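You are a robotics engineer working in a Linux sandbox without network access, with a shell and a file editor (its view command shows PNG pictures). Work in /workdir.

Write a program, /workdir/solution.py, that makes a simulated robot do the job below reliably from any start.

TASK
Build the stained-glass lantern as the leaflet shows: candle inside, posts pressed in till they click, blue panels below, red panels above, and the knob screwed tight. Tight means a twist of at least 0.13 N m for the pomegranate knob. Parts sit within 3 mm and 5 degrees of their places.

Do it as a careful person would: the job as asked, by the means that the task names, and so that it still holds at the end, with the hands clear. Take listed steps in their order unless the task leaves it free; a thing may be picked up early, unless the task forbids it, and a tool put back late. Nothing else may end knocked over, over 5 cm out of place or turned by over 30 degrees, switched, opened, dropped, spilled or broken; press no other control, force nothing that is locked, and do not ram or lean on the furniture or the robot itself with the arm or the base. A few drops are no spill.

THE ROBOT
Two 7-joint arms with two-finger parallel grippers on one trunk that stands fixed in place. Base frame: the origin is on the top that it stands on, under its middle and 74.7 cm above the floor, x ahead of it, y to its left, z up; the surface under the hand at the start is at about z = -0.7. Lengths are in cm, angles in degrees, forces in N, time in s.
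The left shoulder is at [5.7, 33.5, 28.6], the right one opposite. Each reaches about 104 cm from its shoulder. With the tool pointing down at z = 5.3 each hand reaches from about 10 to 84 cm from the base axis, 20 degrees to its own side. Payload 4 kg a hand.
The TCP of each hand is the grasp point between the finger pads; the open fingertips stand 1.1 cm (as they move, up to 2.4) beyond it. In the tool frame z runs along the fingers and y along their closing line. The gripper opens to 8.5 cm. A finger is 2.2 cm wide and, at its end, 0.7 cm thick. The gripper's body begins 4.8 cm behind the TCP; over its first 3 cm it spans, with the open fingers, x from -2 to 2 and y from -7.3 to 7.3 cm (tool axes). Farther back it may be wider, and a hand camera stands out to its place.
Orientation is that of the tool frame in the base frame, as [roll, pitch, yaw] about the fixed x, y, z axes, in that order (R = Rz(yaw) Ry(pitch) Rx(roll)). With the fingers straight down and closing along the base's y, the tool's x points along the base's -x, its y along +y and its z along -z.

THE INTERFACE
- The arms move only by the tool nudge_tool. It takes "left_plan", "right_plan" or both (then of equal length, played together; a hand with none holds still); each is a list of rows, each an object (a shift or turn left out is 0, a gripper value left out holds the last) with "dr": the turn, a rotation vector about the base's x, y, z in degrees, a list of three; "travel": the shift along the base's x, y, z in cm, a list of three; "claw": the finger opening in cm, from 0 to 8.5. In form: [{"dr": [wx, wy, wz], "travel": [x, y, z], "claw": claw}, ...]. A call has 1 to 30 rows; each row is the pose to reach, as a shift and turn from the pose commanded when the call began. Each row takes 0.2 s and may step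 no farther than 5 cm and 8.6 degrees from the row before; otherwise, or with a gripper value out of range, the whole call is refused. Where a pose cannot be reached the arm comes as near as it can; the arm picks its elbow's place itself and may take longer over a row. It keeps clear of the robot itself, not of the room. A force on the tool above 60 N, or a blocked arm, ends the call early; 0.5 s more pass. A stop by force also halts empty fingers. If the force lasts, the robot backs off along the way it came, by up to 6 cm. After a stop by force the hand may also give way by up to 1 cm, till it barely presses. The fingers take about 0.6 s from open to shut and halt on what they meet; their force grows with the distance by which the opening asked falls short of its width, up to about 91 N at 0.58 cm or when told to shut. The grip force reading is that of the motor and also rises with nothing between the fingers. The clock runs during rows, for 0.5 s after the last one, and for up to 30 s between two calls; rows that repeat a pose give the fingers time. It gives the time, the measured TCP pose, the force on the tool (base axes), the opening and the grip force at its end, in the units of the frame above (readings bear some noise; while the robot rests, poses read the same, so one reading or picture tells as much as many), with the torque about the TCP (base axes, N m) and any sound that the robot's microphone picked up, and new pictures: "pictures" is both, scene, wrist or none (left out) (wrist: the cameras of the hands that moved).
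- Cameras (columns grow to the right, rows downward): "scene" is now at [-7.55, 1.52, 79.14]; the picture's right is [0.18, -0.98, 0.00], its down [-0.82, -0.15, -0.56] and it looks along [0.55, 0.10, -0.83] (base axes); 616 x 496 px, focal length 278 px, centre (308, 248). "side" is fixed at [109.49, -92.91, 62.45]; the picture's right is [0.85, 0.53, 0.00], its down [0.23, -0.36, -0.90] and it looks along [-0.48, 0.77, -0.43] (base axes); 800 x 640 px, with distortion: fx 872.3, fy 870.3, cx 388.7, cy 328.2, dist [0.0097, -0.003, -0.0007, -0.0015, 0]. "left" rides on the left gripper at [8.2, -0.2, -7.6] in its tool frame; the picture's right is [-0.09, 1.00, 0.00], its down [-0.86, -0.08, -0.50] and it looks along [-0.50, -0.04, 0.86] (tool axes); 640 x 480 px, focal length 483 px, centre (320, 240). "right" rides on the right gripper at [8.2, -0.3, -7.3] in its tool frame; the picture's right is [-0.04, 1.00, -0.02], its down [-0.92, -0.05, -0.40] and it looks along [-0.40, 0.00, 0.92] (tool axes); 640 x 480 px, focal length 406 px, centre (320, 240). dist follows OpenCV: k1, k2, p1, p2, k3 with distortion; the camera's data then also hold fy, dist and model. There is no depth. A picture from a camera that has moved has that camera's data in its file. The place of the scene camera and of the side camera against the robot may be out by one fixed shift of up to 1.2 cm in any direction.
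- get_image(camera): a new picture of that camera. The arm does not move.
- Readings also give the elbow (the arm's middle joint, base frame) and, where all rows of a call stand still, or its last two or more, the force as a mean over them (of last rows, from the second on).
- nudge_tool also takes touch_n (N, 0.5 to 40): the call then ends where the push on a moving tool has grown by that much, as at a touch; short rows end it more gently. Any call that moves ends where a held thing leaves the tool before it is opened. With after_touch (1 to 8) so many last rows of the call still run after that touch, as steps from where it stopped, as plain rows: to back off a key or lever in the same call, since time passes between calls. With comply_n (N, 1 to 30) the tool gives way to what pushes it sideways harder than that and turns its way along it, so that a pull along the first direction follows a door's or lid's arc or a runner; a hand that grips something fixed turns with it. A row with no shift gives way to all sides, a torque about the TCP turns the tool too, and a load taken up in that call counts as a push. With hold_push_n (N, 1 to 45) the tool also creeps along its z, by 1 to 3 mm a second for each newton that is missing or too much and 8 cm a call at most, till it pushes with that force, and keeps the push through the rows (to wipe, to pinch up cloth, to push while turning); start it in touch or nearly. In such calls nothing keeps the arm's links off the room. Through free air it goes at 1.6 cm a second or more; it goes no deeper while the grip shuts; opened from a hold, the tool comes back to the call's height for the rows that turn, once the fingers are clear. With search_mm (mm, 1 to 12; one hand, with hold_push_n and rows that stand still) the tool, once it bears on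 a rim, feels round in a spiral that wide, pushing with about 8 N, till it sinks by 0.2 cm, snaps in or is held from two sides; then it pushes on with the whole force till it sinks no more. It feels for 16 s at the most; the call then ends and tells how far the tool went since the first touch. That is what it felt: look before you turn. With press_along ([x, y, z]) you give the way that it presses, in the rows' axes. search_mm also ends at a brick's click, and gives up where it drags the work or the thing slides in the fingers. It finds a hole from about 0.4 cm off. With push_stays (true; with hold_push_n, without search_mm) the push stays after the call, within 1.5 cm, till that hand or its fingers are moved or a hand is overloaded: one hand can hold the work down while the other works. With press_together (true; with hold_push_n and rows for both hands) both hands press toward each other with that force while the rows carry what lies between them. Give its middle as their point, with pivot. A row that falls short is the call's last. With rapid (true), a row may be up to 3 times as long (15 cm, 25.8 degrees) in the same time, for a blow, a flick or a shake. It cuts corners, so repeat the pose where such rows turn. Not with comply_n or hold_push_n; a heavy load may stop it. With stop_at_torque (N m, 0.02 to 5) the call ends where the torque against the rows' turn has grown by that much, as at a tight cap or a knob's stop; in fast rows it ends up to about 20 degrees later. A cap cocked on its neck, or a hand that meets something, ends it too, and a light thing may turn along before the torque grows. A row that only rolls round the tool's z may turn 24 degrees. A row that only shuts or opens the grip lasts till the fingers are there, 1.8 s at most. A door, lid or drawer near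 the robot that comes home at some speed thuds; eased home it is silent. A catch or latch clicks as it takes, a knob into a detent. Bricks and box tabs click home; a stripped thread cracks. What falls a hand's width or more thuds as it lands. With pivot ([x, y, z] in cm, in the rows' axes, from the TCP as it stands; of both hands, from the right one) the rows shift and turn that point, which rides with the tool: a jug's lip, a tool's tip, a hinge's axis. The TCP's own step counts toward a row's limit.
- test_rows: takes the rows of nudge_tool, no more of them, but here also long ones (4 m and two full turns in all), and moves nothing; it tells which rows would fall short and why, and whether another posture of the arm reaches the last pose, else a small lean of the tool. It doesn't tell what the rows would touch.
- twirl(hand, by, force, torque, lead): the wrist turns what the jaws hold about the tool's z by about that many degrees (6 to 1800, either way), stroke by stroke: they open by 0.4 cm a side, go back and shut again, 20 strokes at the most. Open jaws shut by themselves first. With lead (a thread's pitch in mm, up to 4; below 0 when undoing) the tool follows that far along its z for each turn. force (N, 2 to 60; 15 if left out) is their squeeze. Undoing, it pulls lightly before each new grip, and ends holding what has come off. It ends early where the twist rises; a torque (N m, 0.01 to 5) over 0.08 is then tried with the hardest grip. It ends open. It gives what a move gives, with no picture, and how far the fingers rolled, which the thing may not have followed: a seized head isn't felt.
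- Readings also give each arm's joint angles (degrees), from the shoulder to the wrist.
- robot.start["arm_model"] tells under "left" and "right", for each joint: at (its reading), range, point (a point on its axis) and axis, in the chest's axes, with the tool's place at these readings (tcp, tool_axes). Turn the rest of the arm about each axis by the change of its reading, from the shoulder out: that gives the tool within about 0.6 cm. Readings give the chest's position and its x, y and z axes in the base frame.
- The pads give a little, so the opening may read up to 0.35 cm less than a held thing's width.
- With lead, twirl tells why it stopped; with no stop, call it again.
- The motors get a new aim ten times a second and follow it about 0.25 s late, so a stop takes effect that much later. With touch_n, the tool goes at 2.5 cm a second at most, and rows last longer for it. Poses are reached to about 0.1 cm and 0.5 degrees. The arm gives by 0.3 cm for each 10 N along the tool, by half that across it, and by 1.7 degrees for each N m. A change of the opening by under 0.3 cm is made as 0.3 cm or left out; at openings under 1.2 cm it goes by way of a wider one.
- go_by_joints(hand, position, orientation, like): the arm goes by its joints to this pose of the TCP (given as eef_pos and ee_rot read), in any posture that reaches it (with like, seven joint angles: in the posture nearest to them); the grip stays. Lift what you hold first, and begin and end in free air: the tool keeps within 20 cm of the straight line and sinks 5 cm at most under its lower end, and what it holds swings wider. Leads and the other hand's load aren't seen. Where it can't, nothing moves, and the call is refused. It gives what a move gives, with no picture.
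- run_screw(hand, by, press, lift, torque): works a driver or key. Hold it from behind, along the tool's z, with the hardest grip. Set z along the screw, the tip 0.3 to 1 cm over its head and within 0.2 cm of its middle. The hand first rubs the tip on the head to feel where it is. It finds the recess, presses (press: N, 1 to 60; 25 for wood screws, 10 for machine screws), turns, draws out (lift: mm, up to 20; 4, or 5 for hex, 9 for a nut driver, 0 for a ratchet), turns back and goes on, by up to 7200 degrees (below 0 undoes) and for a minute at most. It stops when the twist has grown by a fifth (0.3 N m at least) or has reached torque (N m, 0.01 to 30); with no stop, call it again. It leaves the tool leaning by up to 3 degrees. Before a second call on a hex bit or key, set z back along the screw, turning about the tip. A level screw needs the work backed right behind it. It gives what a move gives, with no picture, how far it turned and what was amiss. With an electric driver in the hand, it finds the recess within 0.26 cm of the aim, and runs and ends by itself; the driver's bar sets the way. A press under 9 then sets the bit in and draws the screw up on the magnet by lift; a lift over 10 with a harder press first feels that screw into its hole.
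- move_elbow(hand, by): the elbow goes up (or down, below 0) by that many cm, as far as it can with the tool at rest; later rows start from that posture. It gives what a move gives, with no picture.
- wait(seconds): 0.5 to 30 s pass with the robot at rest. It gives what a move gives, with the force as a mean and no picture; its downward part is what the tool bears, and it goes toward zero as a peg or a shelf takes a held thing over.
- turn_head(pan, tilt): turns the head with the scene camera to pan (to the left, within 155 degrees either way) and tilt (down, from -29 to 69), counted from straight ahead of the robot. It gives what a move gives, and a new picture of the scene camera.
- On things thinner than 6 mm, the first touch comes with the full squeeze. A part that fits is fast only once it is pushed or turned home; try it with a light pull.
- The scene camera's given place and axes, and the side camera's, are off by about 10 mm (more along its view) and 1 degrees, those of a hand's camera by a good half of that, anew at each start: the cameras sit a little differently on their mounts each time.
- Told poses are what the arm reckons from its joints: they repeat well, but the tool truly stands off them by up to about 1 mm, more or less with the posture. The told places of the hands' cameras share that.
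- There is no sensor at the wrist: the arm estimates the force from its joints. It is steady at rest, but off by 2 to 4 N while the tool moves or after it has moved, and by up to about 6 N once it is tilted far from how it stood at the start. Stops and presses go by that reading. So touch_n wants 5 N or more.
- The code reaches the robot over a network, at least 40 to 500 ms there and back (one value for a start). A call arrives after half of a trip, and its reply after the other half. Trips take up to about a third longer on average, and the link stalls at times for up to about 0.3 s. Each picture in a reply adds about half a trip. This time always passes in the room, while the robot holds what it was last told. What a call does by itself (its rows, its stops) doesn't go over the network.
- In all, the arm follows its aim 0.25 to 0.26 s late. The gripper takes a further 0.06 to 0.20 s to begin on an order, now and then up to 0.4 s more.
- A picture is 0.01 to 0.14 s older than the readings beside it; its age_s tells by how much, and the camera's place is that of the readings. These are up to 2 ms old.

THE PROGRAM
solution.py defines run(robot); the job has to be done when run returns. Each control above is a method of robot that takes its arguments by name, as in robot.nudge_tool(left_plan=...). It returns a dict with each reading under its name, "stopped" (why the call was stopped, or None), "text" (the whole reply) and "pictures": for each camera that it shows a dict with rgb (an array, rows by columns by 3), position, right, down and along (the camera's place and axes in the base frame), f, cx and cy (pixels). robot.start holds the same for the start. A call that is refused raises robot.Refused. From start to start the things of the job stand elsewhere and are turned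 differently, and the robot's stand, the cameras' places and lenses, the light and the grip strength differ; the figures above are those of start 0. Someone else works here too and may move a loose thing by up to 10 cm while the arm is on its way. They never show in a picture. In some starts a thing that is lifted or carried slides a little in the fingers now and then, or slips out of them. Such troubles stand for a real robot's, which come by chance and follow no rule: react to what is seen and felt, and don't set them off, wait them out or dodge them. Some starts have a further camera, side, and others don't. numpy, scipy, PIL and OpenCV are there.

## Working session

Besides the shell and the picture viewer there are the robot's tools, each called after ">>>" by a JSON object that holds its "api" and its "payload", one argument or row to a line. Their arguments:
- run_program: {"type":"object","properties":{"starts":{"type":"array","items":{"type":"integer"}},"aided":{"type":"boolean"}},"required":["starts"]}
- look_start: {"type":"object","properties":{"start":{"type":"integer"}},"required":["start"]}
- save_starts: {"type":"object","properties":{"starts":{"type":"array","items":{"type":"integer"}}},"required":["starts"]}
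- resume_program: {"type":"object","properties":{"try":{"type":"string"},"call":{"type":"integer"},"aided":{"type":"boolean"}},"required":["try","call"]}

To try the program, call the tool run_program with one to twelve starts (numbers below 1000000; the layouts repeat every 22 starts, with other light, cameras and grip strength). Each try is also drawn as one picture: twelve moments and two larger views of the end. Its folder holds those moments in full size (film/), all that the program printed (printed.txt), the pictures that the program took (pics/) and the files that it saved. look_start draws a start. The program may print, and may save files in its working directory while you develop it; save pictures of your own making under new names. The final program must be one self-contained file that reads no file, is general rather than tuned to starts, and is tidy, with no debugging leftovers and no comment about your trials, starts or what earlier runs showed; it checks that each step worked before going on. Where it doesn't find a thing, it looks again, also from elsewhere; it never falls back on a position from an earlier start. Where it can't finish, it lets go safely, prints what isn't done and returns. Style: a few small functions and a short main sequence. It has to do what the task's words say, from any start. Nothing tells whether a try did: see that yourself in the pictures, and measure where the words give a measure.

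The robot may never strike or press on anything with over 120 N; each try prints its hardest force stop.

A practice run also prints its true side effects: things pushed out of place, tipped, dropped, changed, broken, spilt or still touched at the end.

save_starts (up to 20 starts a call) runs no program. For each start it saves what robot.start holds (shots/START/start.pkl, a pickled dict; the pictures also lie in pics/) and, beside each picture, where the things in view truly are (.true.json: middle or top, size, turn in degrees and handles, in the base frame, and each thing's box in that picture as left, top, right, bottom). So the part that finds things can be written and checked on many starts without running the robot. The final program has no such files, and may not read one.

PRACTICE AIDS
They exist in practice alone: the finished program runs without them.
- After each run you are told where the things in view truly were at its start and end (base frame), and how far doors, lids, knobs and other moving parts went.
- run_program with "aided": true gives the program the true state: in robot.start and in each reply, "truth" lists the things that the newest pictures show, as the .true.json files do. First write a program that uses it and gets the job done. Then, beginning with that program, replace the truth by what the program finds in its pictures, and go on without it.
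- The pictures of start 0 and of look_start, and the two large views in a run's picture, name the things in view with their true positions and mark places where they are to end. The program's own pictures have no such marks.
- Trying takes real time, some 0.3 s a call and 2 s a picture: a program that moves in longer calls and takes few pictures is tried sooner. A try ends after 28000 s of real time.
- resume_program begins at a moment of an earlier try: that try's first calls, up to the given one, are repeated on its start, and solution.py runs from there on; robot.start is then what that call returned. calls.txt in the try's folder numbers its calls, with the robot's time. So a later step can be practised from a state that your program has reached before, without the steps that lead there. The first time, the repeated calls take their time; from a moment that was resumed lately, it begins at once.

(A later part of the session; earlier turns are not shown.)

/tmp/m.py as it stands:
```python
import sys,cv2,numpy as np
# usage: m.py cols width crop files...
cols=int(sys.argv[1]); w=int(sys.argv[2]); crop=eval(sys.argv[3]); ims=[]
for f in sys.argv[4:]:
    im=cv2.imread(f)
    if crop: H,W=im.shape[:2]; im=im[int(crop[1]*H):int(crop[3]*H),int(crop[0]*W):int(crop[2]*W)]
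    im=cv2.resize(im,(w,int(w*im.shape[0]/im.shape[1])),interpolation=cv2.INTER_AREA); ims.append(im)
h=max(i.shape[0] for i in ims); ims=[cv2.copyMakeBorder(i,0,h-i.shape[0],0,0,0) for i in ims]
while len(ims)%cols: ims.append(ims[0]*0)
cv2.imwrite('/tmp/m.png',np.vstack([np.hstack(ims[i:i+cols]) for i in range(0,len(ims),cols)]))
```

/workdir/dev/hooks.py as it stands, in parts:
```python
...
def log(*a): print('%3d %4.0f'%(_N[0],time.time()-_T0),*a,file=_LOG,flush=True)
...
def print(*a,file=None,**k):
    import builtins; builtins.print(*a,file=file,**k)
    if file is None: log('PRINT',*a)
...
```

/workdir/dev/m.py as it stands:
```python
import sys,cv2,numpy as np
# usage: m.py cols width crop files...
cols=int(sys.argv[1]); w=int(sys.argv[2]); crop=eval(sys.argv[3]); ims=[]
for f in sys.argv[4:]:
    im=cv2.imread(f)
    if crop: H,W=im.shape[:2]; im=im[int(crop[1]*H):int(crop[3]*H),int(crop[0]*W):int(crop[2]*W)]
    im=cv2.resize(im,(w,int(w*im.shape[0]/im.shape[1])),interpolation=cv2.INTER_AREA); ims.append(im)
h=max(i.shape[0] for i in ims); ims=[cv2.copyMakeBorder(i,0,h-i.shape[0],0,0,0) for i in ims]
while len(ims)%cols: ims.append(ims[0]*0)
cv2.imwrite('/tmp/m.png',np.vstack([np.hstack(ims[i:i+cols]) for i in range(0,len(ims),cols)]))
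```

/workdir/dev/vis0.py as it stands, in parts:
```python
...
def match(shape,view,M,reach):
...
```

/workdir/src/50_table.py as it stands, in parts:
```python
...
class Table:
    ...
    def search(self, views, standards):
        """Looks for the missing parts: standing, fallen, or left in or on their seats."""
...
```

```bash
cd /workdir && cat src/60_plan.py; cat dev/env.py dev/ed.py
```

```text
# ---------------------------------------------------------------- planning a move

HOVER = 1.5  # how far above its seat's mouth a part is lined up
REACH = 60  # the greatest remoteness at which the lantern can be built
INLAND = (64, 52)  # how far ahead and aside a part can be slid without nearing the table's edge
DRAG, SHOVE = dict(hold_push_n=6, press_along=[0, 0, -1]), dict(touch_n=8)  # two ways of sliding a part
BACK = pose(-5 * UP)  # from a grasp to where its approach begins


@dataclass
class Hold:
    """An arm holding a part that is at this pose, and how awkward that is."""
    arm: Arm
    grasp: Grasp
    pose: np.ndarray
    cost: float = 0.0

    @property
    def tool(self):
        return self.pose @ self.grasp.pose


@dataclass
class Plan:
    """Where a part is taken and where it is put, and on the way perhaps given and taken over."""
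    start: Hold
    goal: Hold
    seated: bool = False
    meeting: tuple = ()
    sliding: dict = None


def strain(arm, T, hand, heights):
    """How awkward a tool pose is; infinite where it is out of reach or the hand would touch something."""
    if not all(arm.reaches(P) and heights.gap(heights.close, apply(P, hand)) > 0.02 for P in (T, T @ BACK)):
        return np.inf
    cramped = heights.gap(heights.roomy, apply(T, hand)) < 0.02
    return (arm.angles(T)[2] / 100) ** 2 + cramped + sum(not arm.reaches(raised(T, h), 1) for h in (0, 15))


def remoteness(arms, T):
    """How far a place is from the shoulders. The left arm's parts allow its hand to lean, so it reaches farther."""
    return max(norm((T[:3, 3] - arm.shoulder)[:2]) - 10 * (arm.name == "left") for arm in arms)


class Planner:
    """Finds the next move for one part."""

    def __init__(self, arms, table, part):
        self.arms, self.table, self.part, self.kind, self.heights = arms, table, part, part.kind, table.heights(part)
        self.ways = [Hold(arm, grasp, part.pose, grasp.cost + 2 * i)
                     for i, arm in enumerate(arms) for grasp in self.kind.grasps]
        self.picks = self.holds(self.ways, [part.pose])
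        if not self.picks and self.kind.name == "rail":  # a rail also turns to meet pads that come a little askew
            self.picks = self.holds(self.ways, [raised(part.pose, 0.25) @ pose(turn=(a, 0, 0)) for a in (10, -10)])
        self.takers = [way for way in self.ways if self.picks and self.kind.name in RIGHT_PARTS
                       and way.grasp.opening > way.grasp.width + 1]

    def holds(self, ways, poses, turns=()):
        """Those of the ways that can hold the part at one of the poses, the easiest first."""
        found = []
        for way in ways:
            options = [(P, strain(way.arm, P @ way.grasp.pose, way.grasp.hand, self.heights) + 3 * i / len(poses))
                       for i, T in enumerate(poses) for P in T @ (turns or self.kind.turns) if (P @ way.grasp.pose)[2, 2] < -0.5]
            T, cost = min(options, key=last, default=(None, np.inf))
            found.append(Hold(way.arm, way.grasp, T, way.cost + cost))
        return sorted((hold for hold in found if hold.cost < np.inf), key=lambda hold: hold.cost)

    def carries(self, start, goal, seated=False):
        held, height = Thing(self.kind, inv(start.grasp.pose)), HOVER + seated * (self.kind.entry + HOVER)
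        return start.arm.route(start.tool, raised(goal.tool, height), self.heights, start.grasp.width, held)

    def seat_holds(self, ways):
        """Holds at the free seat that is farthest away. The knob has to be held along its axis."""
        seats = self.table.free_seats(self.kind) or [self.table.base @ T for T in self.kind.seats]
        seat = max(seats, key=lambda T: norm(T[:3, 3] - self.ways[0].arm.shoulder))
        return self.holds([way for way in ways if self.kind.name != "knob" or way.grasp.pose[2, 2] < -0.999], [seat])

    def to_seat(self):
        if self.kind.name == "base":
            return self.to_building_site()
        for goal in self.seat_holds(self.picks):
            start = next(pick for pick in self.picks if pick.arm is goal.arm and pick.grasp is goal.grasp)
            if self.carries(start, goal, True):
                return Plan(start, goal, seated=True)

    def to_building_site(self):
        """Takes the base to where both arms can work on it."""
        yaw = heading(self.part.pose[:3, 0])
        places = self.table.free_places(self.part, yaws=yaw + np.array([0, 12, -12, 24, -24]), step=2)
        places = [T for T in places if remoteness(self.arms, T) < REACH - 2]
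        return self.to_table(places[:40])

    def to_table(self, places):
        for start in self.picks:
            for goal in self.holds([start], places):
                if self.carries(start, goal):
                    return Plan(start, goal)

    def meeting(self, giver, taker):
        """Two holds in the air, with each hand leaning to its own side and well clear of the other."""
        giver_hand = cKDTree(apply(giver.grasp.pose, giver.grasp.hand))
        for turn in self.kind.turns:
            G = turn @ taker.grasp.pose
            if giver_hand.query(apply(G, taker.grasp.hand), distance_upper_bound=2)[0].min() > 1.2:
                axes = [(0, -hold.arm.side, -1) for hold in (giver, taker)], [giver.grasp.pose[:3, 2], G[:3, 2]]
                R = pose(turn=Rotation.align_vectors(*axes)[0].as_rotvec(degrees=True))
                for T in (yawed(yaw, (44, 0, 32)) @ R for yaw in (0, -25, 25)):
                    pair = Hold(giver.arm, giver.grasp, T), Hold(taker.arm, taker.grasp, T @ turn)
                    if all(strain(hold.arm, hold.tool, hold.grasp.hand, self.heights) < 2 for hold in pair):
                        return pair

    def by_other_hand(self, goals, seated):
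        """The other hand takes the part over and brings it to one of these goals."""
        for start, goal in sorted(product(self.picks, goals), key=lambda pair: pair[0].cost + pair[1].cost):
            square = abs(start.grasp.pose[:3, 2] @ goal.grasp.pose[:3, 2]) < 0.5
            if start.arm is not goal.arm and square and (pair := self.meeting(start, goal)):
                if self.carries(start, pair[0]) and self.carries(pair[1], goal, seated):
                    return Plan(start, goal, seated, pair)

    def to_seat_by_other_hand(self):
        return self.by_other_hand(self.seat_holds(self.takers), True)

    def places_for(self, ways, *how):
        """Free places from which the part can be taken in one of these ways."""
        return list(islice((T for T in self.table.free_places(self.part, *how) if self.holds(ways, [T])), 60 * bool(ways)))

    def to_better_place(self):
        """Stands the part where it can be taken for its seat; failing that, lays it where it can be raised."""
        ways = self.seat_holds(self.ways) if self.picks else []
        standing = self.places_for(ways[:3]) if self.kind.name != "post" else []
        if plan := self.to_table(standing) or self.by_other_hand(self.holds(self.takers, standing[:12]), False):
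            return plan
        if self.kind.name in RIGHT_PARTS:
            return self.lay_down()
        slanting = [way for way in ways + self.holds(self.ways, standing[:30]) if -0.8 < way.grasp.pose[2, 2] < -0.6]
        return slanting and self.to_table(self.places_for(slanting[:8], self.kind.falls[0], range(0, 360, 45)))

    def into_the_open(self):
        """Puts a fallen part, as it lies, where there is room round it."""
        turn = swing(self.part.pose[2, :3], UP)
        return self.picks and self.part.fallen and self.to_table(self.table.free_places(self.part, turn, range(0, 360, 45))[:60])

    def lay_down(self):
        return self.to_table(self.table.free_places(self.part, FALLEN, (-120, -90, -60))[:60])

    def slid(self, direction):
        """The poses that a lying part goes through when it is slid along, up to where it would bump into something."""
        frame, (a, b, c) = self.part.level_box()
        face = np.array(list(product(np.linspace(-a, a, 40), np.linspace(-b, b, 20), [-c])))
        core, limits = face * [1 - 0.4 / a, 1 - 0.4 / b, 1], np.maximum(abs(self.part.middle[:2]) + 0.5, INLAND)
        F = self.part.pose @ frame
        for _ in range(28):
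            F = pose(0.5 * direction) @ F
            if self.heights.gap(self.heights.close, apply(F, core)) < -LEDGE or (abs(F[:2, 3]) > limits).any():
                return
            height, normal = self.heights.bed(apply(F, face))
            F = placed(pose(turn=swing(F[:3, 2], normal)) @ F, (*F[:2, 3], height + c))
            yield F @ inv(frame)

    def touches(self):
        """The holds in which both fingertips bear on the flat upper face of a lying part."""
        (frame, (a, b, c)), ways = self.part.level_box(), []
        if self.kind.name in RIGHT_PARTS + ("post",) and c < 2 and (self.part.pose @ frame)[2, 2] > 0.8:
            rows, yaws = ((0, -1, 1), range(0, 360, 30)) if b > 2 else ([0], (90, -90))
            for i, j, yaw, lean in product((0, -1, 1), rows, yaws, range(-45, 46, 15)):
                grasp = Grasp(frame @ yawed(yaw, (0.6 * a * i, 0.5 * b * j, c + 0.85)) @ tool_at(1, lean), 1, 1, 0)
                ways += [Hold(arm, grasp, self.part.pose, abs(i) + abs(j) + abs(lean) / 15) for arm in self.arms]
        return self.holds(ways, [self.part.pose], [pose()])

    def sweep(self, start, T, way):
        """The plan to move the part to T without lifting it, if the hand has room all the way."""
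        if all(self.holds([start], [placed(start.pose, p)], [pose()]) for p in np.linspace(T[:3, 3], start.pose[:3, 3], 6)):
            return Plan(start, Hold(start.arm, start.grasp, T), sliding=way)

    def slide(self):
        """Slides a lying part with the fingertips to a place around which it can be taken, or else to more room."""
        starts, ways, goals = self.touches(), [way for way in self.ways if way.grasp.cost < 5], []
        room, along = self.table.room_for(self.part), heading((self.part.pose @ self.part.level_box()[0])[:3, 0])
        for direction in apply(yawed(along), ring(1, 0, n=16)) if starts else ():
            poses = list(self.slid(direction))
            good = [not self.picks and bool(self.holds(ways, [T])) for T in poses]
            margins = distance_transform_edt([0, *good, 0])[1:-1].clip(0, 4)
            goals += [(T, 5 * margin + room(T) - room(self.part.pose)) for T, margin in zip(poses, margins)]
        goals = [T for T, gain in sorted(goals, key=last, reverse=True) if gain > 1]
        return next(filter(None, (self.sweep(start, T, DRAG) for T, start in product(goals, starts))), None)

    def shove(self):
        """Pushes a panel that leans on another thing along its length, so that its end comes free."""
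        P, plans = self.part.pose, []
        if "panel" in self.kind.name and 0.6 < abs(P[2, 2]) < 0.995:
            for arm, aside, end, yaw in product(self.arms, (0, 0.5, -0.5, 1, -1), (1, -1), (90, -90)):
                F = yawed(heading(end * P[:3, 0]), P[:3, 3])
                tool, T = F @ yawed(yaw, (-4.27 * self.table.size - 2.2, aside, 0.3)) @ tool_at(1, 0), pose(3 * F[:3, 0]) @ P
                if self.heights.gap(self.heights.close, apply(T, self.kind.shape.points * [1, 0, 0.3])) > 0:
                    plans.append(self.sweep(Hold(arm, Grasp(inv(P) @ tool, 1, 1, 0), P), T, SHOVE))
        return next(filter(None, plans), None)

    def free(self):
        return self.into_the_open() or self.slide() or self.shove()

    def out_of_the_way(self):
        return self.to_table(self.table.free_places(self.part)[:60]) or self.lay_down() or self.free()


import sys,glob,pickle,time,os
sys.path[:0]=['/workdir']
from tools_montage import montage
for _f in sorted(glob.glob('/workdir/src/[0-9]*.py')): exec(compile(open(_f).read(),_f,'exec'))
np.set_printoptions(precision=3,suppress=True,linewidth=160)
def canvas(view,z=2,gain=1.3):
    im=(255*(view.image[:,:,::-1].clip(0,255)/255)**(1/gain)).astype('u1')
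    return cv2.resize(im,None,fx=z,fy=z,interpolation=cv2.INTER_CUBIC)
def draw(view,shape,T,im=None,z=2,col=(0,255,0),M=None):
    if im is None: im=canvas(view,z)
    if M is None: M=inv(view.camera)@T
    for u in view.pixels(M,shape.points[shape.visible(inv(M)[:3,3])]):
        u=np.round((u+.5)*z-.5).astype(int)
        if abs(u).max()<1e4: cv2.circle(im,tuple(u),1 if z>2 else 0,col,-1)
    return im
def crop(view,shape,T,size=600,margin=12):
    u=view.pixels(inv(view.camera)@T,shape.points); u=u.clip([0,0],[640,480]); c=(u.max(0)+u.min(0))/2; h=(u.max(0)-u.min(0)).max()/2+margin
    z=size/(2*h); im=draw(view,shape,T,z=z); im=cv2.copyMakeBorder(im,size,size,size,size,0)
    x,y=((c-h)*z).astype(int)+size
    return im[y:y+size,x:x+size]
def oldview(f,fix,w=8.53):
    p=pickle.load(open(f,'rb')); tool=np.eye(4); tool[:3,:3]=p['R']; tool[:3,3]=p['p']
    return View(p,tool,inv(tool)@camera_pose(p)@fix,w)
def show(T): return '[%.2f %.2f %.2f] yaw %.1f tilt %.1f'%(*T[:3,3],heading(T[:3,0]),np.degrees(np.arccos(np.clip(T[2,2],-1,1))))

def load(run,n,masked=True):
    d=pickle.load(open(f'/workdir/runs/{run}/v{n:03d}.pkl','rb')); rgb=cv2.imread(f'/workdir/runs/{run}/v{n:03d}.jpg')[:,:,::-1]
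    v=View(dict(rgb=rgb,f=d['focal'],cx=d['centre'][0]+.5,cy=d['centre'][1]+.5),d['tool'],d['mount'],d.get('wood',np.zeros(3))); v.truth=d['truth']; v.width=d['width']; v.d=d; v.n=n
    return v.mask_out(fingers(d['width'])) if masked else v
def dshow(A,B): s,t=change(A,B); return 'd%s r%s'%(s.round(3),t.round(2))
def table_of(run,n):
    s=pickle.load(open(f'/workdir/runs/{run}/s{n:03d}.pkl','rb')); t=Table(s['base'],s['size'],[]); t.level=s['level']
    for k in ('built','loose','fixtures'): setattr(t,k,[Thing(t.kinds[n],*T) for n,*T in s[k]])
    t.s=s; return t
def arms_of(t):
    out=[]
    for d in t.s['arms']:
        a=Arm.__new__(Arm); vars(a).update(d); a.held=None; out.append(a)
    return out
def sub(f,a,b,n=1):
    s=open(f).read(); assert a in s,(f,a); open(f,'w').write(s.replace(a,b) if n==0 else s.replace(a,b,n))
def between(f,a,b,new):
    s=open(f).read(); i=s.index(a); j=s.index(b,i) if b else len(s); open(f,'w').write(s[:i]+new+s[j:])
def cut(f,a,b,new):
    s=open(f).read(); i=s.index(a); j=s.index(b,i); open(f,'w').write(s[:i]+new+s[j:])
def rep(f,a,b):
    s=open(f).read(); assert s.count(a)==1,(f,a,s.count(a)); open(f,'w').write(s.replace(a,b))
P='src/60_plan.py'; J='src/70_job.py'; T='src/50_table.py'; K='src/25_parts.py'; S='src/20_shapes.py'; A='src/40_arm.py'; F='src/35_find.py'
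```

```bash
cd /workdir && sed -n 1,140p runs/032_start118/log.txt | cut -c1-260
```

```text
321  717 ADVANCE blue panel [13  1 46 89  0 90 43] [ 49  32 -18  90  10  60  15]
325  730   fit inspect 0.64 d[ 0.08 -0.09 -0.01] r[-1.3 -0.2  1.1] [0.64 0.64 0.63]
325  732   plan left blue panel SLIDE grasp [0.00 2.97 0.00] y180.0 t90.0 open 1.0 from [47.47 -2.54 0.69] y3.2 t70.0 to [52.46 -2.26 0.23] y4.5 t88.3
328  741     l  {'touch_n': 6} [47.5, -3.58, 3.87] F [2.0, 1.0, 0.0] M 0.4 w 0.95 0.2 
329  744     l  {'touch_n': 6} [47.56, -3.69, 2.9] F [0.2, 1.9, 2.7] M 0.25 w 0.95 0.2 stopped in row 9: touch
329  744    left [ 0.06 -0.13  0.13] of 1.0
330  753     l  {'hold_push_n': 6, 'press_along': [0, 0, -1]} [52.48, -3.4, 2.88] F [-2.2, -1.0, 6.0] M 0.21 w 0.95 0.6 
331  756 ADVANCE blue panel [48 64  6 46  8 85 40] [-19   2  13  88   0  91  42]
336  778   fit inspect 0.62 d[-0.12  0.14  0.08] r[14.1  0.5  8.1] [0.62 0.55 0.54]
336  783   plan left blue panel SLIDE grasp [0.00 2.97 0.00] y0.0 t90.0 open 1.0 from [52.37 -2.36 0.43] y3.7 t74.3 to [61.79 2.28 -0.46] y5.6 t90.0
339  799     l  {'touch_n': 6} [52.38, -3.17, 3.56] F [0.6, -0.5, -0.5] M 0.2 w 0.95 0.1 
340  802     l  {'touch_n': 6} [52.5, -3.22, 2.84] F [0.3, 0.4, 1.0] M 0.31 w 0.95 0.0 stopped in row 9: touch
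340  802    left [ 0.09 -0.06  0.26] of 1.0
341  811     l  {'hold_push_n': 6, 'press_along': [0, 0, -1]} [59.21, -0.0, 2.43] F [-2.4, 0.1, 6.4] M 0.15 w 0.95 0.4 
342  815     l  {'hold_push_n': 6, 'press_along': [0, 0, -1]} [61.96, 1.38, 2.44] F [-0.3, 0.2, 6.9] M 0.31 w 0.95 0.0 
343  817 ADVANCE blue panel [38 69  8 34  4 87 21] [-14   1  18  88   0  90  42]
348  831   fit inspect 0.70 d[0.02 0.04 0.16] r[-0.4 -3.4  0.1] [0.7  0.69 0.69]
348  832   plan right blue panel SEAT HANDOVER grasp [3.28 1.49 0.00] y180.0 t90.0 open 7.6 from [61.83 2.12 -0.46] y-177.8 t90.0 to [41.15 2.90 5.55] y174.6 t0.0
350  840     r  {'touch_n': 7} [58.49, 1.99, 0.7] F [-2.4, 1.1, 1.5] M 0.02 w 7.65 0.7 
351  842     r  {} [58.66, 1.96, 1.01] F [-2.7, 0.7, 5.9] M -0.03 w 6.77 17.6 
352  843     r  {} [58.67, 1.96, 1.02] F [-2.4, 0.9, 5.9] M -0.02 w 6.77 30.9 
361  870     l  {'touch_n': 7} [45.31, 3.22, 35.37] F [1.0, 1.3, 3.5] M 0.25 w 2.52 0.0 
362  872     l  {'touch_n': 7} [45.31, 3.25, 35.4] F [1.0, 1.3, 3.4] M 0.25 w 2.52 0.1 
363  874     l  {} [45.23, 3.26, 35.35] F [0.0, 1.2, 3.2] M -0.03 w 0.48 28.9 
364  875     r  {} [40.87, -1.04, 33.06] F [1.3, 3.3, -1.5] M -0.2 w 7.68 0.1 
366  879   fit hand_over 0.84 d[-0.08  0.1   0.11] r[-0.3  0.2  0.2] [0.52]
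370  891      true in hand [-0.23 -0.01 -0.5 ] tilt 3
372  894      true in hand [-0.22 -0.01 -0.54] tilt 4
372  894   fit sight 0.77 d[ 0.  -0.   0.5] r[0. 0. 0.] [0.77 0.75 0.74]
372  894   fit sight 0.72 d[-0.05  0.08  0.  ] r[-0.  0.  0.] [0.72 0.72 0.72]
374  902     l  {'touch_n': 6} [42.24, 2.79, 25.15] F [1.5, 1.9, 2.7] M 0.43 w 0.48 29.4 stopped in row 7: touch
374  902    left [ 0.01  0.04 14.79] of 15.5
377  908      true in hand [-0.3  -0.02 -0.29] tilt 3
379  911      true in hand [-0.27 -0.08 -0.26] tilt 4
379  911   fit sight 0.77 d[ 0.   -0.    0.25] r[-0.  0.  0.] [0.77 0.75 0.73]
379  911   fit sight 0.73 d[-0.06 -0.07  0.  ] r[-0.   0.   0.6] [0.73 0.73 0.73]
381  919     l  {'touch_n': 6} [42.36, 2.65, 25.13] F [0.7, 1.7, 1.4] M 0.29 w 0.48 29.5 stopped in row 8: touch
381  919    left [ 0.01 -0.04 14.77] of 15.5
384  924      true in hand [-0.22 -0.02 -0.27] tilt 3
386  927      true in hand [-0.24 -0.02 -0.32] tilt 4
386  928   fit sight 0.76 d[ 0.   -0.    0.25] r[ 0.  0. -0.] [0.75 0.74 0.72]
386  928   fit sight 0.73 d[-0.04 -0.08  0.  ] r[-0.   0.   0.5] [0.73 0.73 0.73]
388  935     l  {'touch_n': 6} [42.32, 2.61, 25.11] F [2.9, 2.0, 0.0] M 0.2 w 0.48 28.4 stopped in row 9: touch
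388  935    left [-0.03 -0.04 14.75] of 15.5
391  940      true in hand [-0.26 -0.09 -0.34] tilt 4
393  943      true in hand [-0.29 -0.06 -0.31] tilt 4
393  943   fit sight 0.44 d[ 0.   -0.    0.75] r[ 0. -0. -0.] [0.44 0.43 0.41]
393  943   fit sight 0.72 d[-0.    0.01  0.  ] r[-0.  0.  0.] [0.72 0.72 0.72]
395  949     l  {'touch_n': 6} [42.47, 2.53, 26.0] F [1.6, 0.6, 1.6] M 0.29 w 0.48 29.2 stopped in row 6: touch
395  949    left [ 0.02  0.01 15.14] of 15.5
398  954      true in hand [-0.28 -0.04  0.2 ] tilt 4
400  957      true in hand [-0.24 -0.12  0.18] tilt 4
400  958   fit sight 0.47 d[-0. -0. -0.] r[ 0. -0. -0.] [0.46 0.43 0.42]
400  958   fit sight 0.73 d[ 0.01 -0.01  0.  ] r[-0.  0. -0.] [0.73 0.73 0.73]
402  964     l  {'touch_n': 6} [42.67, 2.61, 26.02] F [0.9, 0.5, 0.6] M 0.14 w 0.48 28.9 stopped in row 5: touch
402  964    left [ 0.08 -0.03 15.41] of 15.5
405  968      true in hand [-0.26 -0.04 -0.08] tilt 4
407  971      true in hand [-0.22 -0.08 -0.08] tilt 4
407  972   fit sight 0.49 d[-0. -0. -0.] r[ 0. -0. -0.] [0.47 0.42 0.39]
407  972   fit sight 0.73 d[0.01 0.   0.  ] r[-0.  0. -0.] [0.73 0.73 0.73]
409  980     l  {'touch_n': 6} [42.49, 2.69, 25.12] F [0.3, -0.8, 1.6] M 0.24 w 0.48 29.3 stopped in row 8: touch
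409  980    left [ 0.01 -0.08 14.76] of 15.5
412  985      true in hand [-0.31 -0.04 -0.28] tilt 4
414  988      true in hand [-0.31 -0.04 -0.35] tilt 4
414  989   fit sight 0.46 d[0.   0.   0.25] r[-0. -0.  0.] [0.46 0.46 0.42]
414  989   fit sight 0.72 d[-0.11 -0.1   0.  ] r[-0.   0.   0.8] [0.72 0.72 0.72]
416  995     l  {'touch_n': 6} [42.53, 2.38, 25.63] F [0.9, 1.8, 1.5] M 0.26 w 0.48 29.1 stopped in row 5: touch
416  995    left [ 0.03 -0.04 15.27] of 15.5
419 1000      true in hand [-0.25  0.   -0.31] tilt 4
421 1003      true in hand [-0.26 -0.07 -0.28] tilt 3
421 1004   fit sight 0.76 d[ 0.   -0.    0.25] r[-0.  0.  0.] [0.74 0.72 0.72]
421 1004   fit sight 0.73 d[ 0.01 -0.01  0.  ] r[-0.  0.  0.] [0.73 0.72 0.72]
423 1011     l  {'touch_n': 6} [42.78, 2.39, 25.98] F [1.3, 1.9, 0.8] M 0.27 w 0.48 28.6 stopped in row 3: touch
423 1011    left [ 0.01 -0.03 15.62] of 15.5
426 1017      true in hand [-0.29 -0.03 -0.26] tilt 4
428 1020      true in hand [-0.26 -0.06 -0.31] tilt 4
428 1021   fit sight 0.70 d[-0. -0.  0.] r[ 0. -0. -0.] [0.68 0.65 0.64]
428 1021   fit sight 0.71 d[-0.   -0.01  0.  ] r[-0.  0.  0.] [0.71 0.71 0.71]
430 1029     l  {'touch_n': 6} [42.8, 2.66, 24.67] F [-1.6, 0.7, 3.6] M 0.17 w 0.48 28.9 stopped in row 11: touch
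430 1029    left [ 0.   -0.02 14.56] of 15.5
433 1035      true in hand [-1.17 -0.06 -0.43] tilt 22
435 1040      true in hand [-1.23 -0.05 -0.46] tilt 22
435 1041   fit sight 0.32 d[ 0. -0. -0.] r[ 0.  0. -0.] [0.29 0.26 0.23]
435 1041   fit sight 0.71 d[-0.24 -0.25  0.  ] r[-0.   0.   2.2] [0.71 0.71 0.43]
437 1046     l  {'touch_n': 6} [42.93, 2.47, 24.85] F [2.2, 1.8, 2.1] M 0.25 w 0.48 28.6 stopped in row 7: touch
437 1046    left [-0.03 -0.   14.99] of 15.5
440 1051      true in hand [-1.19 -0.04 -0.69] tilt 22
442 1054      true in hand [-1.13 -0.05 -0.7 ] tilt 22
442 1055   fit sight 0.40 d[ 0.  0. -0.] r[-0.  0.  0.] [0.38 0.34 0.3 ]
442 1055   fit sight 0.70 d[-0.01 -0.01  0.  ] r[-0.  0.  0.] [0.7 0.7 0.7]
444 1061     l  {'touch_n': 6} [42.82, 2.3, 24.79] F [1.9, 2.2, 1.2] M 0.23 w 0.48 29.4 stopped in row 6: touch
444 1061    left [-0.   -0.04 15.18] of 15.5
447 1065      true in hand [-1.16 -0.09 -0.98] tilt 22
449 1068      true in hand [-1.19 -0.02 -0.9 ] tilt 22
449 1069   fit sight 0.41 d[ 0. -0.  0.] r[ 0.  0. -0.] [0.41 0.38 0.34]
449 1069   fit sight 0.71 d[ 0.   -0.01  0.  ] r[-0.  0.  0.] [0.71 0.71 0.71]
451 1076     l  {'touch_n': 6} [43.11, 2.0, 24.27] F [-0.4, 1.0, 0.1] M 0.32 w 0.48 29.1 stopped in row 8: touch
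451 1076    left [-0.   -0.05 14.91] of 15.5
454 1082      true in hand [-1.15  0.05 -1.18] tilt 22
456 1085      true in hand [-1.21 -0.03 -1.23] tilt 22
456 1085   fit sight 0.41 d[ 0. -0. -0.] r[ 0.  0. -0.] [0.4  0.39 0.38]
456 1085   fit sight 0.71 d[ 0.1  -0.05  0.  ] r[-0.   0.   0.7] [0.71 0.71 0.71]
458 1093     l  {'touch_n': 6} [43.51, 2.37, 23.87] F [1.1, 0.4, 1.7] M 0.17 w 0.48 28.6 stopped in row 8: touch
458 1093    left [ 0.   -0.07 14.76] of 15.5
461 1098      true in hand [-1.69 -0.08 -1.26] tilt 32
463 1101      true in hand [-1.7  -0.08 -1.26] tilt 32
463 1102   TROUBLE in sight the lantern is not where it was
463 1102   fit sight 0.30 d[0. 0. 0.] r[-0.  0.  0.] [0.3  0.29 0.26]
463 1102   fit sight 0.29 d[-0.02 -0.2  -0.  ] r[ 0.  -0.  -0.6] [0.29 0.28 0.27]
464 1104     r  {} [33.94, -49.99, 39.97] F [-0.8, 2.2, -0.5] M -0.15 w 7.68 0.0 
471 1139     l  {} [59.56, 2.34, 19.1] F [-0.4, 1.6, -2.2] M 0.16 w 0.51 29.4 stops so far: 1, the hardest at 74 N / stopped in row 18: the force on the tool passed its limit at 74 N (the readings are from after the stop); the commanded pose is now the measure
471 1139   TROUBLE in carry_out the left arm could not get to [58.  3.  8.]
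471 1139   TROUBLE in advance the left arm could not get to [58.  3.  8.]
471 1139 PRINT Looking again: the left arm could not get to [58.  3.  8.]
472 1146     l  {'touch_n': 6} [59.67, 2.4, 14.72] F [-0.7, 1.1, 1.8] M 0.25 w 0.48 29.2 stops so far: 1, the hardest at 74 N / stopped in row 11: touch
473 1149     l  {} [59.69, 2.44, 14.7] F [0.5, 1.3, 0.6] M 0.15 w 2.01 0.2 stops so far: 1, the hardest at 74 N
515 1286   review [477, 479, 481, 483, 485, 487, 493, 495, 497, 499, 501, 503, 505, 507, 509, 511, 513, 515] missing {} base [42.11 7.50 -0.70] y89.4 t0.0 [('blue panel', '[59.65 -5.78 1.18] y130.9 t88.2')]
515 1286 ADVANCE blue panel [-13   1  19  88  -1  90  42] [-32 -46 -48 107 -26  82 -12]
520 1323   TROUBLE in inspect the blue panel is not where it was
520 1323   fit inspect 0.29 d[ 0.07 -0.98 -0.03] r[-2.9 -3.   5.4] [0.29 0.26 0.26]
520 1323   TROUBLE in advance the blue panel is not where it was
520 1323 PRINT Looking again: the blue panel is not where it was
538 1363     r go_by_joints {'hand': 'right', 'position': [34.0, -50.0, 40.0], 'orientation': [180.0, 0.0, 10.000000000000002], 'like': [-32, 1, 0, 89, 0, 90, 42]} [34.0, -50.0, 39.96] F [-0.9, 1.5, -0.1] M -0.1 w 8.53 0.0 stops so far: 1, the hardest at 74 N
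562 1484   review [523, 525, 527, 529, 531, 533, 540, 542, 544, 546, 548, 550, 552, 554, 556, 558, 560, 562] missing {} base [42.11 7.50 -0.70] y89.4 t0.0 [('blue panel', '[60.91 -4.31 0.26] y113.0 t86.4')]
562 1484 ADVANCE blue panel [-22   2  10  88   0  91  42] [ 38   0 -36 100  24  76 -76]
567 1515   fit inspect 0.73 d[ 0.03 -0.02 -0.1 ] r[-1.1  0.  -0.2] [0.73 0.73 0.73]
567 1516   plan left blue panel SEAT HANDOVER grasp [3.28 1.49 0.00] y180.0 t90.0 open 7.6 from [60.81 -4.32 0.21] y113.0 t87.5 to [42.06 2.45 5.55] y179.4 t0.0
569 1523     l  {'touch_n': 7} [59.55, -1.17, 0.95] F [2.4, 2.5, 3.9] M 0.2 w 7.68 1.4 stops so far: 1, the hardest at 74 N
570 1525     l  {} [59.79, -1.05, 1.2] F [2.1, 3.0, 5.3] M 0.04 w 6.8 16.6 stops so far: 1, the hardest at 74 N
571 1527     l  {} [59.76, -1.08, 1.23] F [2.6, 2.4, 5.1] M 0.11 w 6.8 31.5 stops so far: 1, the hardest at 74 N
580 1555     r  {'touch_n': 7} [45.19, -3.27, 35.23] F [0.4, 1.9, -2.9] M -0.28 w 2.52 0.1 stops so far: 1, the hardest at 74 N
581 1556     r  {'touch_n': 7} [45.21, -3.3, 35.28] F [0.4, 2.1, -3.0] M -0.28 w 2.52 0.1 stops so far: 1, the hardest at 74 N
582 1558     r  {} [45.21, -3.29, 35.28] F [0.9, 3.5, -1.5] M -0.32 w 0.48 28.8 stops so far: 1, the hardest at 74 N
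583 1560     l  {} [40.75, 1.01, 33.0] F [1.5, 0.6, 0.6] M -0.05 w 7.55 0.1 stops so far: 1, the hardest at 74 N
585 1564   fit hand_over 0.79 d[-0.05  0.04  0.06] r[0.8 0.9 0.2] [0.55]
589 1575      true in hand [-0.14  0.07 -0.02] tilt 0
591 1578      true in hand [-0.07  0.04 -0.08] tilt 0
591 1579   TROUBLE in sight the lantern is not where it was
591 1579   fit sight 0.70 d[ 0.  0. -0.] r[-0.  0.  0.] [0.65 0.53 0.47]
591 1579   fit sight 0.09 d[-0.3   0.08 -0.  ] r[ 0.   0.  -0.5] [0.08 0.07 0.07]
```

```bash
cd /workdir && python dev/m.py 2 800 None runs/032_start118/o372_sight.jpg runs/032_start118/o435_sight.jpg runs/032_start118/o463_sight.jpg runs/032_start118/o591_sight.jpg; sed -n '/^46[3-9]\|^47[0-3]/p' runs/032_start118/calls.txt | cut -c1-400; head -5 runs/032_start118/calls.txt | cut -c1-300
```

```text
463 1088.1 s get_image
464 1090.4 s nudge_tool
465 1092.7 s nudge_tool
466 1095.5 s nudge_tool
467 1101.0 s nudge_tool
468 1103.9 s nudge_tool
469 1106.7 s nudge_tool
470 1110.7 s nudge_tool
471 1115.2 s nudge_tool
472 1118.3 s nudge_tool
473 1120.0 s nudge_tool
1 1.4 s nudge_tool
2 6.2 s nudge_tool
3 9.5 s nudge_tool
4 14.8 s go_by_joints
5 17.0 s nudge_tool
```

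View /tmp/m.png

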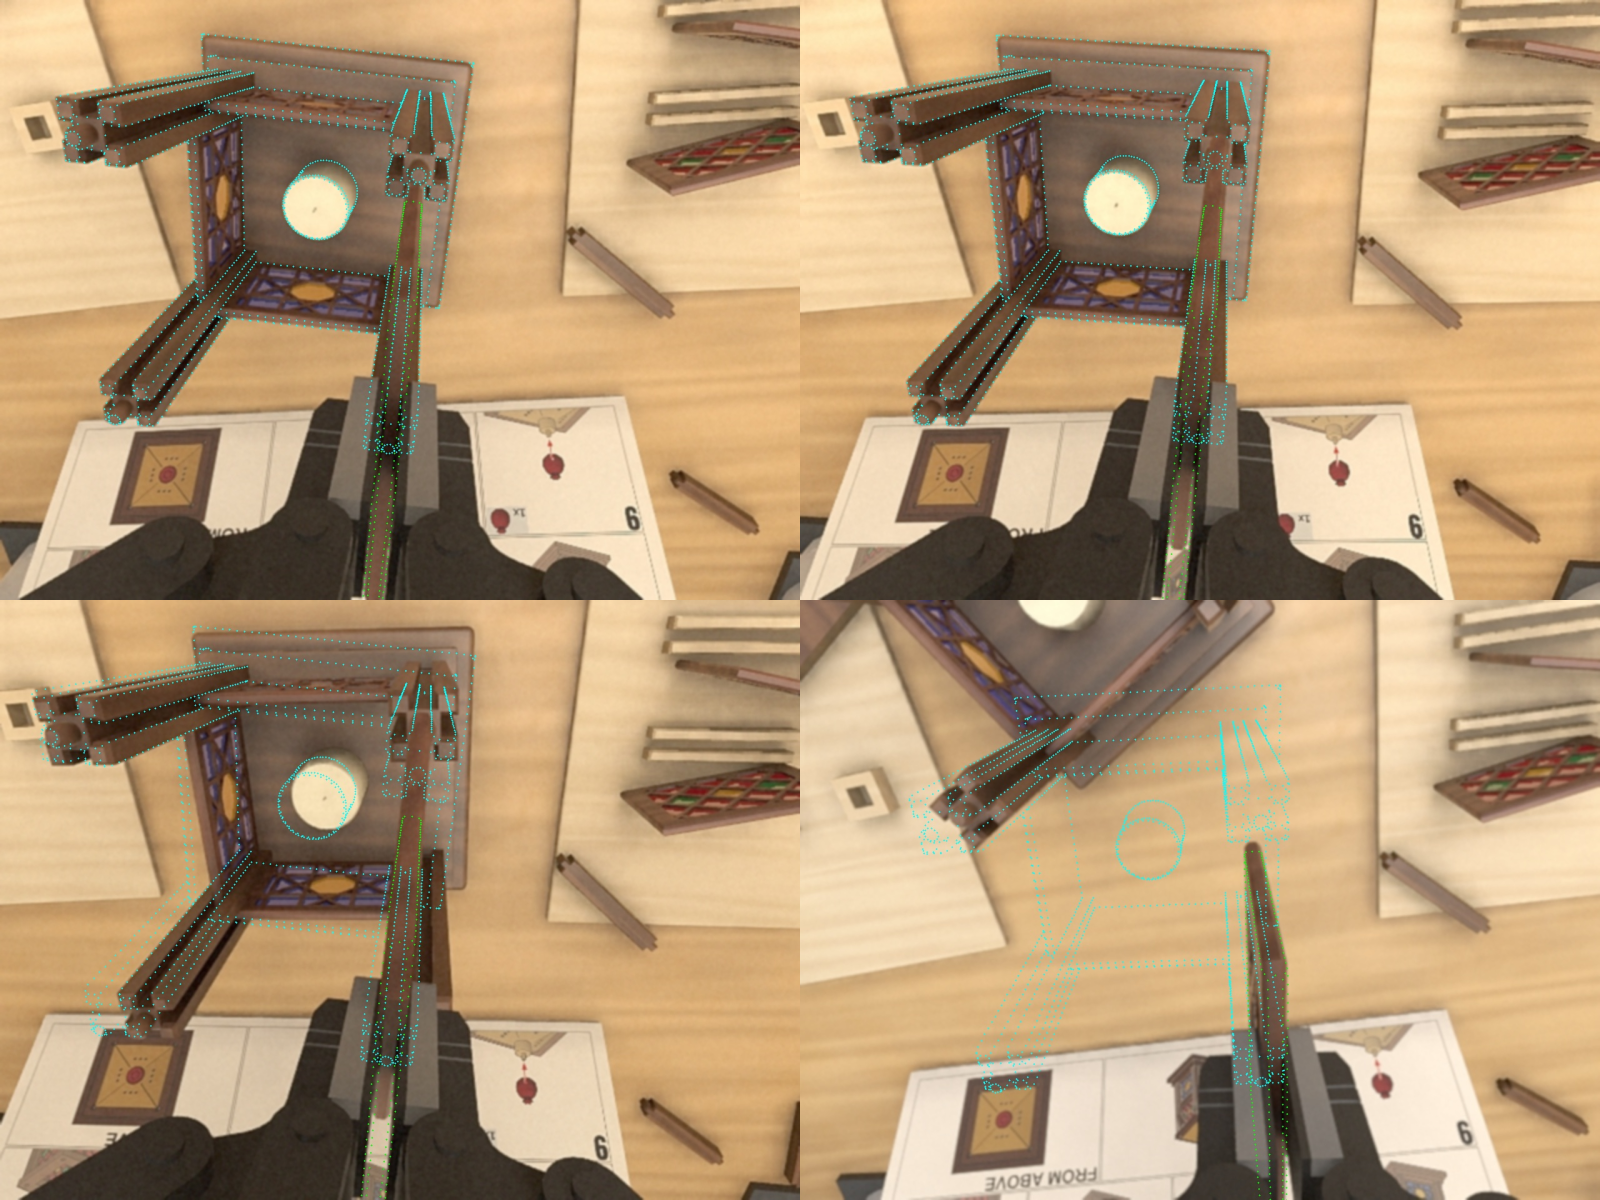

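```bash
cd /workdir && cat > dev/tries.py <<'E'
import re,glob,collections,sys
st=collections.defaultdict(collections.Counter)
for f in sorted(glob.glob('runs/0[2-9]*/log.txt')):
    if int(f.split('/')[1][:3])<int(sys.argv[1]): continue
    cur=None
    def flush():
        if cur and cur['n']:
            st[cur['k']][len(cur['n'])]+=1
            if len(cur['n'])>1: print(f.split('/')[1],cur['c'],cur['k'],cur['g'],cur['n'],cur['s'])
    for l in open(f):
        m=re.match(r'\s*(\d+)\s+\d+\s+plan (\w+) (.*?) (SEAT|RELAY|SLIDE)( HANDOVER)? grasp (\[.*?\])',l)
        if m:
            flush(); cur=dict(k=m[3],c=m[1],n=[],s=[],g=m[6]+(m[5] or '')) if m[4]=='SEAT' else None
        m=re.search(r' left \[(.*?)\] of ([\d.]+)',l)
        if m and cur and m[2]!='2.0': cur['n'].append(float(m[1].split()[-1]))
        m=re.search(r'true in hand \[(.*?)\] tilt (\d+)',l)
        if m and cur: cur['s'].append(int(m[2]))
        if 'ADVANCE' in l: flush(); cur=None
    flush()
for k,v in st.items(): print(k,sorted(v.items()))
E
python dev/tries.py 20; ls runs/032_start118/film
```

```text
023_start44 234 post [0.00 0.00 15.23] [1.32, 0.13] []
023_start49 606 red panel [-3.37 1.44 0.00] HANDOVER [6.95, 0.19] [0, 0, 0, 0]
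023_start50 216 candle [0.31 0.00 4.94] [2.32, 2.33] [2, 1, 21, 20]
023_start50 619 red panel [0.00 0.00 3.97] [6.76, 6.76, 6.74, 6.72, 0.04] [0, 0, 0, 1, 0, 0, 0, 0, 0, 0]
023_start61 281 rail [-3.14 2.09 0.00] HANDOVER [7.56, 7.52, 7.52, 7.52, 7.49, 7.54, 7.51, 7.79, 7.54, 7.54, 7.85, 7.56, 8.28, 7.55] [90, 90, 90, 90, 90, 90, 90, 90, 90, 90, 90, 90, 90, 90, 90, 90, 90, 90, 90, 90, 90, 90, 90, 90, 90, 90, 90, 90]
023_start61 502 rail [0.00 0.00 2.03] [8.68, 8.64, 8.68, 8.69, 8.67, 8.65, 8.66, 8.63, 8.62, 8.66, 8.64, 8.64, 7.78, 7.56] [0, 0, 0, 0, 0, 0, 0, 0, 0, 0, 0, 0, 0, 1, 0, 1, 0, 1, 0, 0, 0, 0, 0, 0, 0, 0, 0, 1]
023_start61 1046 rail [0.00 0.00 2.03] [7.68, 7.88, 6.16, 7.65, 7.63, 7.65, -0.19] [0, 0, 0, 0, 0, 0, 0, 0, 0, 0, 0, 0, 0, 0]
024_start46 218 blue panel [0.00 0.00 3.97] [14.4, 0.03] [0, 0, 0, 0]
024_start53 296 rail [0.50 0.00 2.10] [4.81, 0.01] [0, 0, 0, 0]
024_start53 454 red panel [0.00 0.00 4.02] [6.86, -0.24] [0, 0, 0, 0]
024_start54 170 post [0.00 0.00 15.08] [1.39, 1.4, 0.2] []
024_start54 470 red panel [0.00 0.00 3.94] [6.82, 0.25] [0, 0, 0, 0]
024_start63 287 blue panel [0.00 0.00 4.52] [14.83, 14.83, 14.84, 0.03] [0, 0, 0, 0, 0, 0, 0, 0]
024_start65 395 red panel [0.00 0.00 3.93] [6.82, 6.8, 6.84, 6.7, 0.26] [0, 0, 0, 0, 0, 0, 0, 0, 0, 0]
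025_start48 408 post [-1.49 0.00 14.93] [1.44, 1.41, 1.44, 1.44, 1.42, 1.42, 1.45, 1.4, 1.4, 1.42, 1.45, 1.43, 1.4, 1.42] []
025_start51 639 red panel [0.00 0.00 3.93] [6.6, 0.01] [0, 0, 0, 0]
026_start55 224 blue panel [0.00 0.00 4.61] [15.23, 0.0] [0, 0, 0, 0]
026_start56 215 blue panel [0.00 0.00 4.61] [15.19, 15.2, 15.21, 15.16, -0.01] [0, 0, 0, 0, 0, 0, 0, 0, 0, 0]
026_start57 111 post [0.32 0.00 15.30] [1.42, 0.22] []
026_start57 210 blue panel [0.00 0.00 3.96] [14.4, 0.26] [0, 0, 0, 0]
026_start57 343 blue panel [0.00 0.00 3.96] [14.56, 0.25] [0, 0, 0, 0]
026_start60 285 blue panel [0.00 0.00 4.61] [14.89, 14.86, 14.89, 14.88, -0.24] [1, 1, 1, 1, 1, 1, 1, 1, 1, 1]
026_start64 99 post [0.00 0.00 15.16] [1.41, 0.21] []
026_start64 220 blue panel [0.00 0.00 3.95] [14.24, 0.0] [0, 0, 0, 0]
026_start64 271 blue panel [0.00 0.00 3.95] [14.29, 14.25, 14.23, 14.23, -0.02] [0, 0, 0, 0, 0, 0, 0, 0, 0, 0]
026_start83 447 red panel [0.00 0.00 3.97] [6.85, -0.02] [0, 0, 0, 0]
027_start59 603 rail [-0.84 0.00 2.03] [7.29, 7.25, 7.19, 7.13, 7.07, 0.08] [9, 9, 9, 9, 9, 8, 8, 8, 7, 7, 6, 6]
030_start111 232 blue panel [0.00 0.00 4.54] [14.87, 0.02] []
032_start118 348 blue panel [3.28 1.49 0.00] HANDOVER [14.79, 14.77, 14.75, 15.14, 15.41, 14.76, 15.27, 15.62, 14.56, 14.99, 15.18, 14.91, 14.76] [3, 4, 3, 4, 3, 4, 4, 4, 4, 4, 4, 4, 4, 4, 4, 3, 4, 4, 22, 22, 22, 22, 22, 22, 22, 22, 32, 32]
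candle [(1, 28), (2, 1)]
blue panel [(1, 99), (2, 6), (4, 1), (5, 3), (13, 1)]
rail [(1, 99), (2, 1), (6, 1), (7, 1), (14, 2)]
red panel [(1, 88), (2, 5), (5, 2)]
frame [(1, 23)]
roof [(1, 22)]
post [(1, 31), (2, 3), (3, 1), (14, 1)]
knob [(1, 9)]
00_0s.png
01_40s.png
02_83s.png
03_164s.png
04_262s.png
05_371s.png
06_518s.png
07_738s.png
08_961s.png
09_1186s.png
10_1386s.png
11_1566s.png
```

```bash
cd /workdir && cat > dev/slides.py <<'E'
import re,glob,collections,sys
for f in sorted(glob.glob('runs/0[1-9]*/log.txt')):
    cur=None
    for l in open(f):
        m=re.match(r'\s*(\d+)\s+\d+\s+plan (\w+) (.*?) (SEAT|RELAY|SLIDE)( HANDOVER)? grasp (\[.*?\] y\S+ t\S+)',l)
        if m: cur=[m[1],m[3],m[6],m[5]]; seen=0
        m=re.search(r'true in hand \[(.*?)\] tilt (\d+)',l)
        if m and cur and ('panel' in cur[1] or cur[1]=='rail'):
            v=[float(x) for x in m[1].split()]; t=int(m[2]); t=min(t,abs(180-t)); seen+=1
            if seen==2 and (abs(v[2])>0.25 or abs(v[0])>0.17 or 1<t<80): print(f.split('/')[1],cur,v,t)
E
python dev/slides.py
```

```text
012_start32 ['204', 'blue panel', '[0.00 0.00 3.93] y180.0 t0.0', None] [-0.03, -0.04, -0.77] 0
013_start36 ['240', 'blue panel', '[0.00 0.00 3.94] y180.0 t0.0', None] [0.21, 0.01, 0.02] 0
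013_start36 ['287', 'blue panel', '[0.00 0.00 3.94] y180.0 t0.0', None] [0.2, -0.06, 0.02] 0
013_start36 ['398', 'rail', '[1.49 0.00 2.02] y180.0 t0.0', None] [-0.05, 0.04, -0.17] 10
013_start36 ['547', 'red panel', '[0.00 0.00 3.94] y180.0 t0.0', None] [0.21, 0.02, 0.02] 0
018_start24 ['406', 'rail', '[0.00 0.00 2.03] y180.0 t0.0', None] [-0.09, 0.08, -0.27] 0
020_start23 ['318', 'rail', '[-3.21 2.10 0.00] y-170.0 t90.0', ' HANDOVER'] [-0.04, 0.04, -0.07] 2
020_start30 ['438', 'blue panel', '[0.00 0.00 4.53] y180.0 t0.0', None] [0.09, -0.03, -0.54] 0
020_start30 ['579', 'red panel', '[0.00 0.00 4.02] y180.0 t0.0', None] [-0.05, 0.01, -1.03] 1
023_start50 ['619', 'red panel', '[0.00 0.00 3.97] y180.0 t0.0', None] [0.01, -0.01, -0.35] 0
023_start61 ['259', 'blue panel', '[0.00 0.00 3.97] y180.0 t0.0', None] [0.06, -0.01, -0.38] 1
023_start61 ['687', 'rail', '[0.00 0.00 2.03] y180.0 t0.0', None] [0.19, 0.04, -0.23] 1
023_start61 ['1046', 'rail', '[0.00 0.00 2.03] y180.0 t0.0', None] [-0.32, 0.04, -0.06] 0
023_start61 ['1111', 'rail', '[3.14 2.09 0.00] y170.0 t90.0', ' HANDOVER'] [0.03, 0.04, 0.05] 2
024_start47 ['218', 'blue panel', '[0.00 0.00 4.57] y180.0 t0.0', None] [-0.0, 0.0, -0.49] 0
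024_start53 ['252', 'blue panel', '[0.00 0.00 4.54] y180.0 t0.0', None] [0.03, -0.09, -0.33] 0
024_start53 ['369', 'rail', '[0.18 0.00 2.10] y180.0 t20.0', None] [0.09, -0.07, -0.27] 1
024_start53 ['412', 'red panel', '[0.00 0.00 4.02] y180.0 t0.0', None] [0.01, -0.03, -0.52] 0
024_start65 ['197', 'blue panel', '[0.00 0.00 3.93] y180.0 t0.0', None] [0.16, -0.01, -0.31] 0
024_start65 ['224', 'blue panel', '[0.00 0.00 3.93] y180.0 t0.0', None] [0.18, 0.03, -0.05] 0
024_start65 ['395', 'red panel', '[0.00 0.00 3.93] y180.0 t0.0', None] [0.18, 0.02, -0.05] 0
025_start48 ['876', 'red panel', '[0.00 0.00 3.92] y180.0 t0.0', None] [0.16, 0.03, -0.99] 1
026_start56 ['287', 'blue panel', '[0.00 0.00 4.61] y180.0 t0.0', None] [0.08, 0.03, -0.33] 1
026_start60 ['285', 'blue panel', '[0.00 0.00 4.61] y180.0 t0.0', None] [-0.06, 0.03, -0.61] 1
027_start59 ['603', 'rail', '[-0.84 0.00 2.03] y180.0 t0.0', None] [0.07, 0.2, -0.02] 9
032_start118 ['348', 'blue panel', '[3.28 1.49 0.00] y180.0 t90.0', ' HANDOVER'] [-0.22, -0.01, -0.54] 4
```

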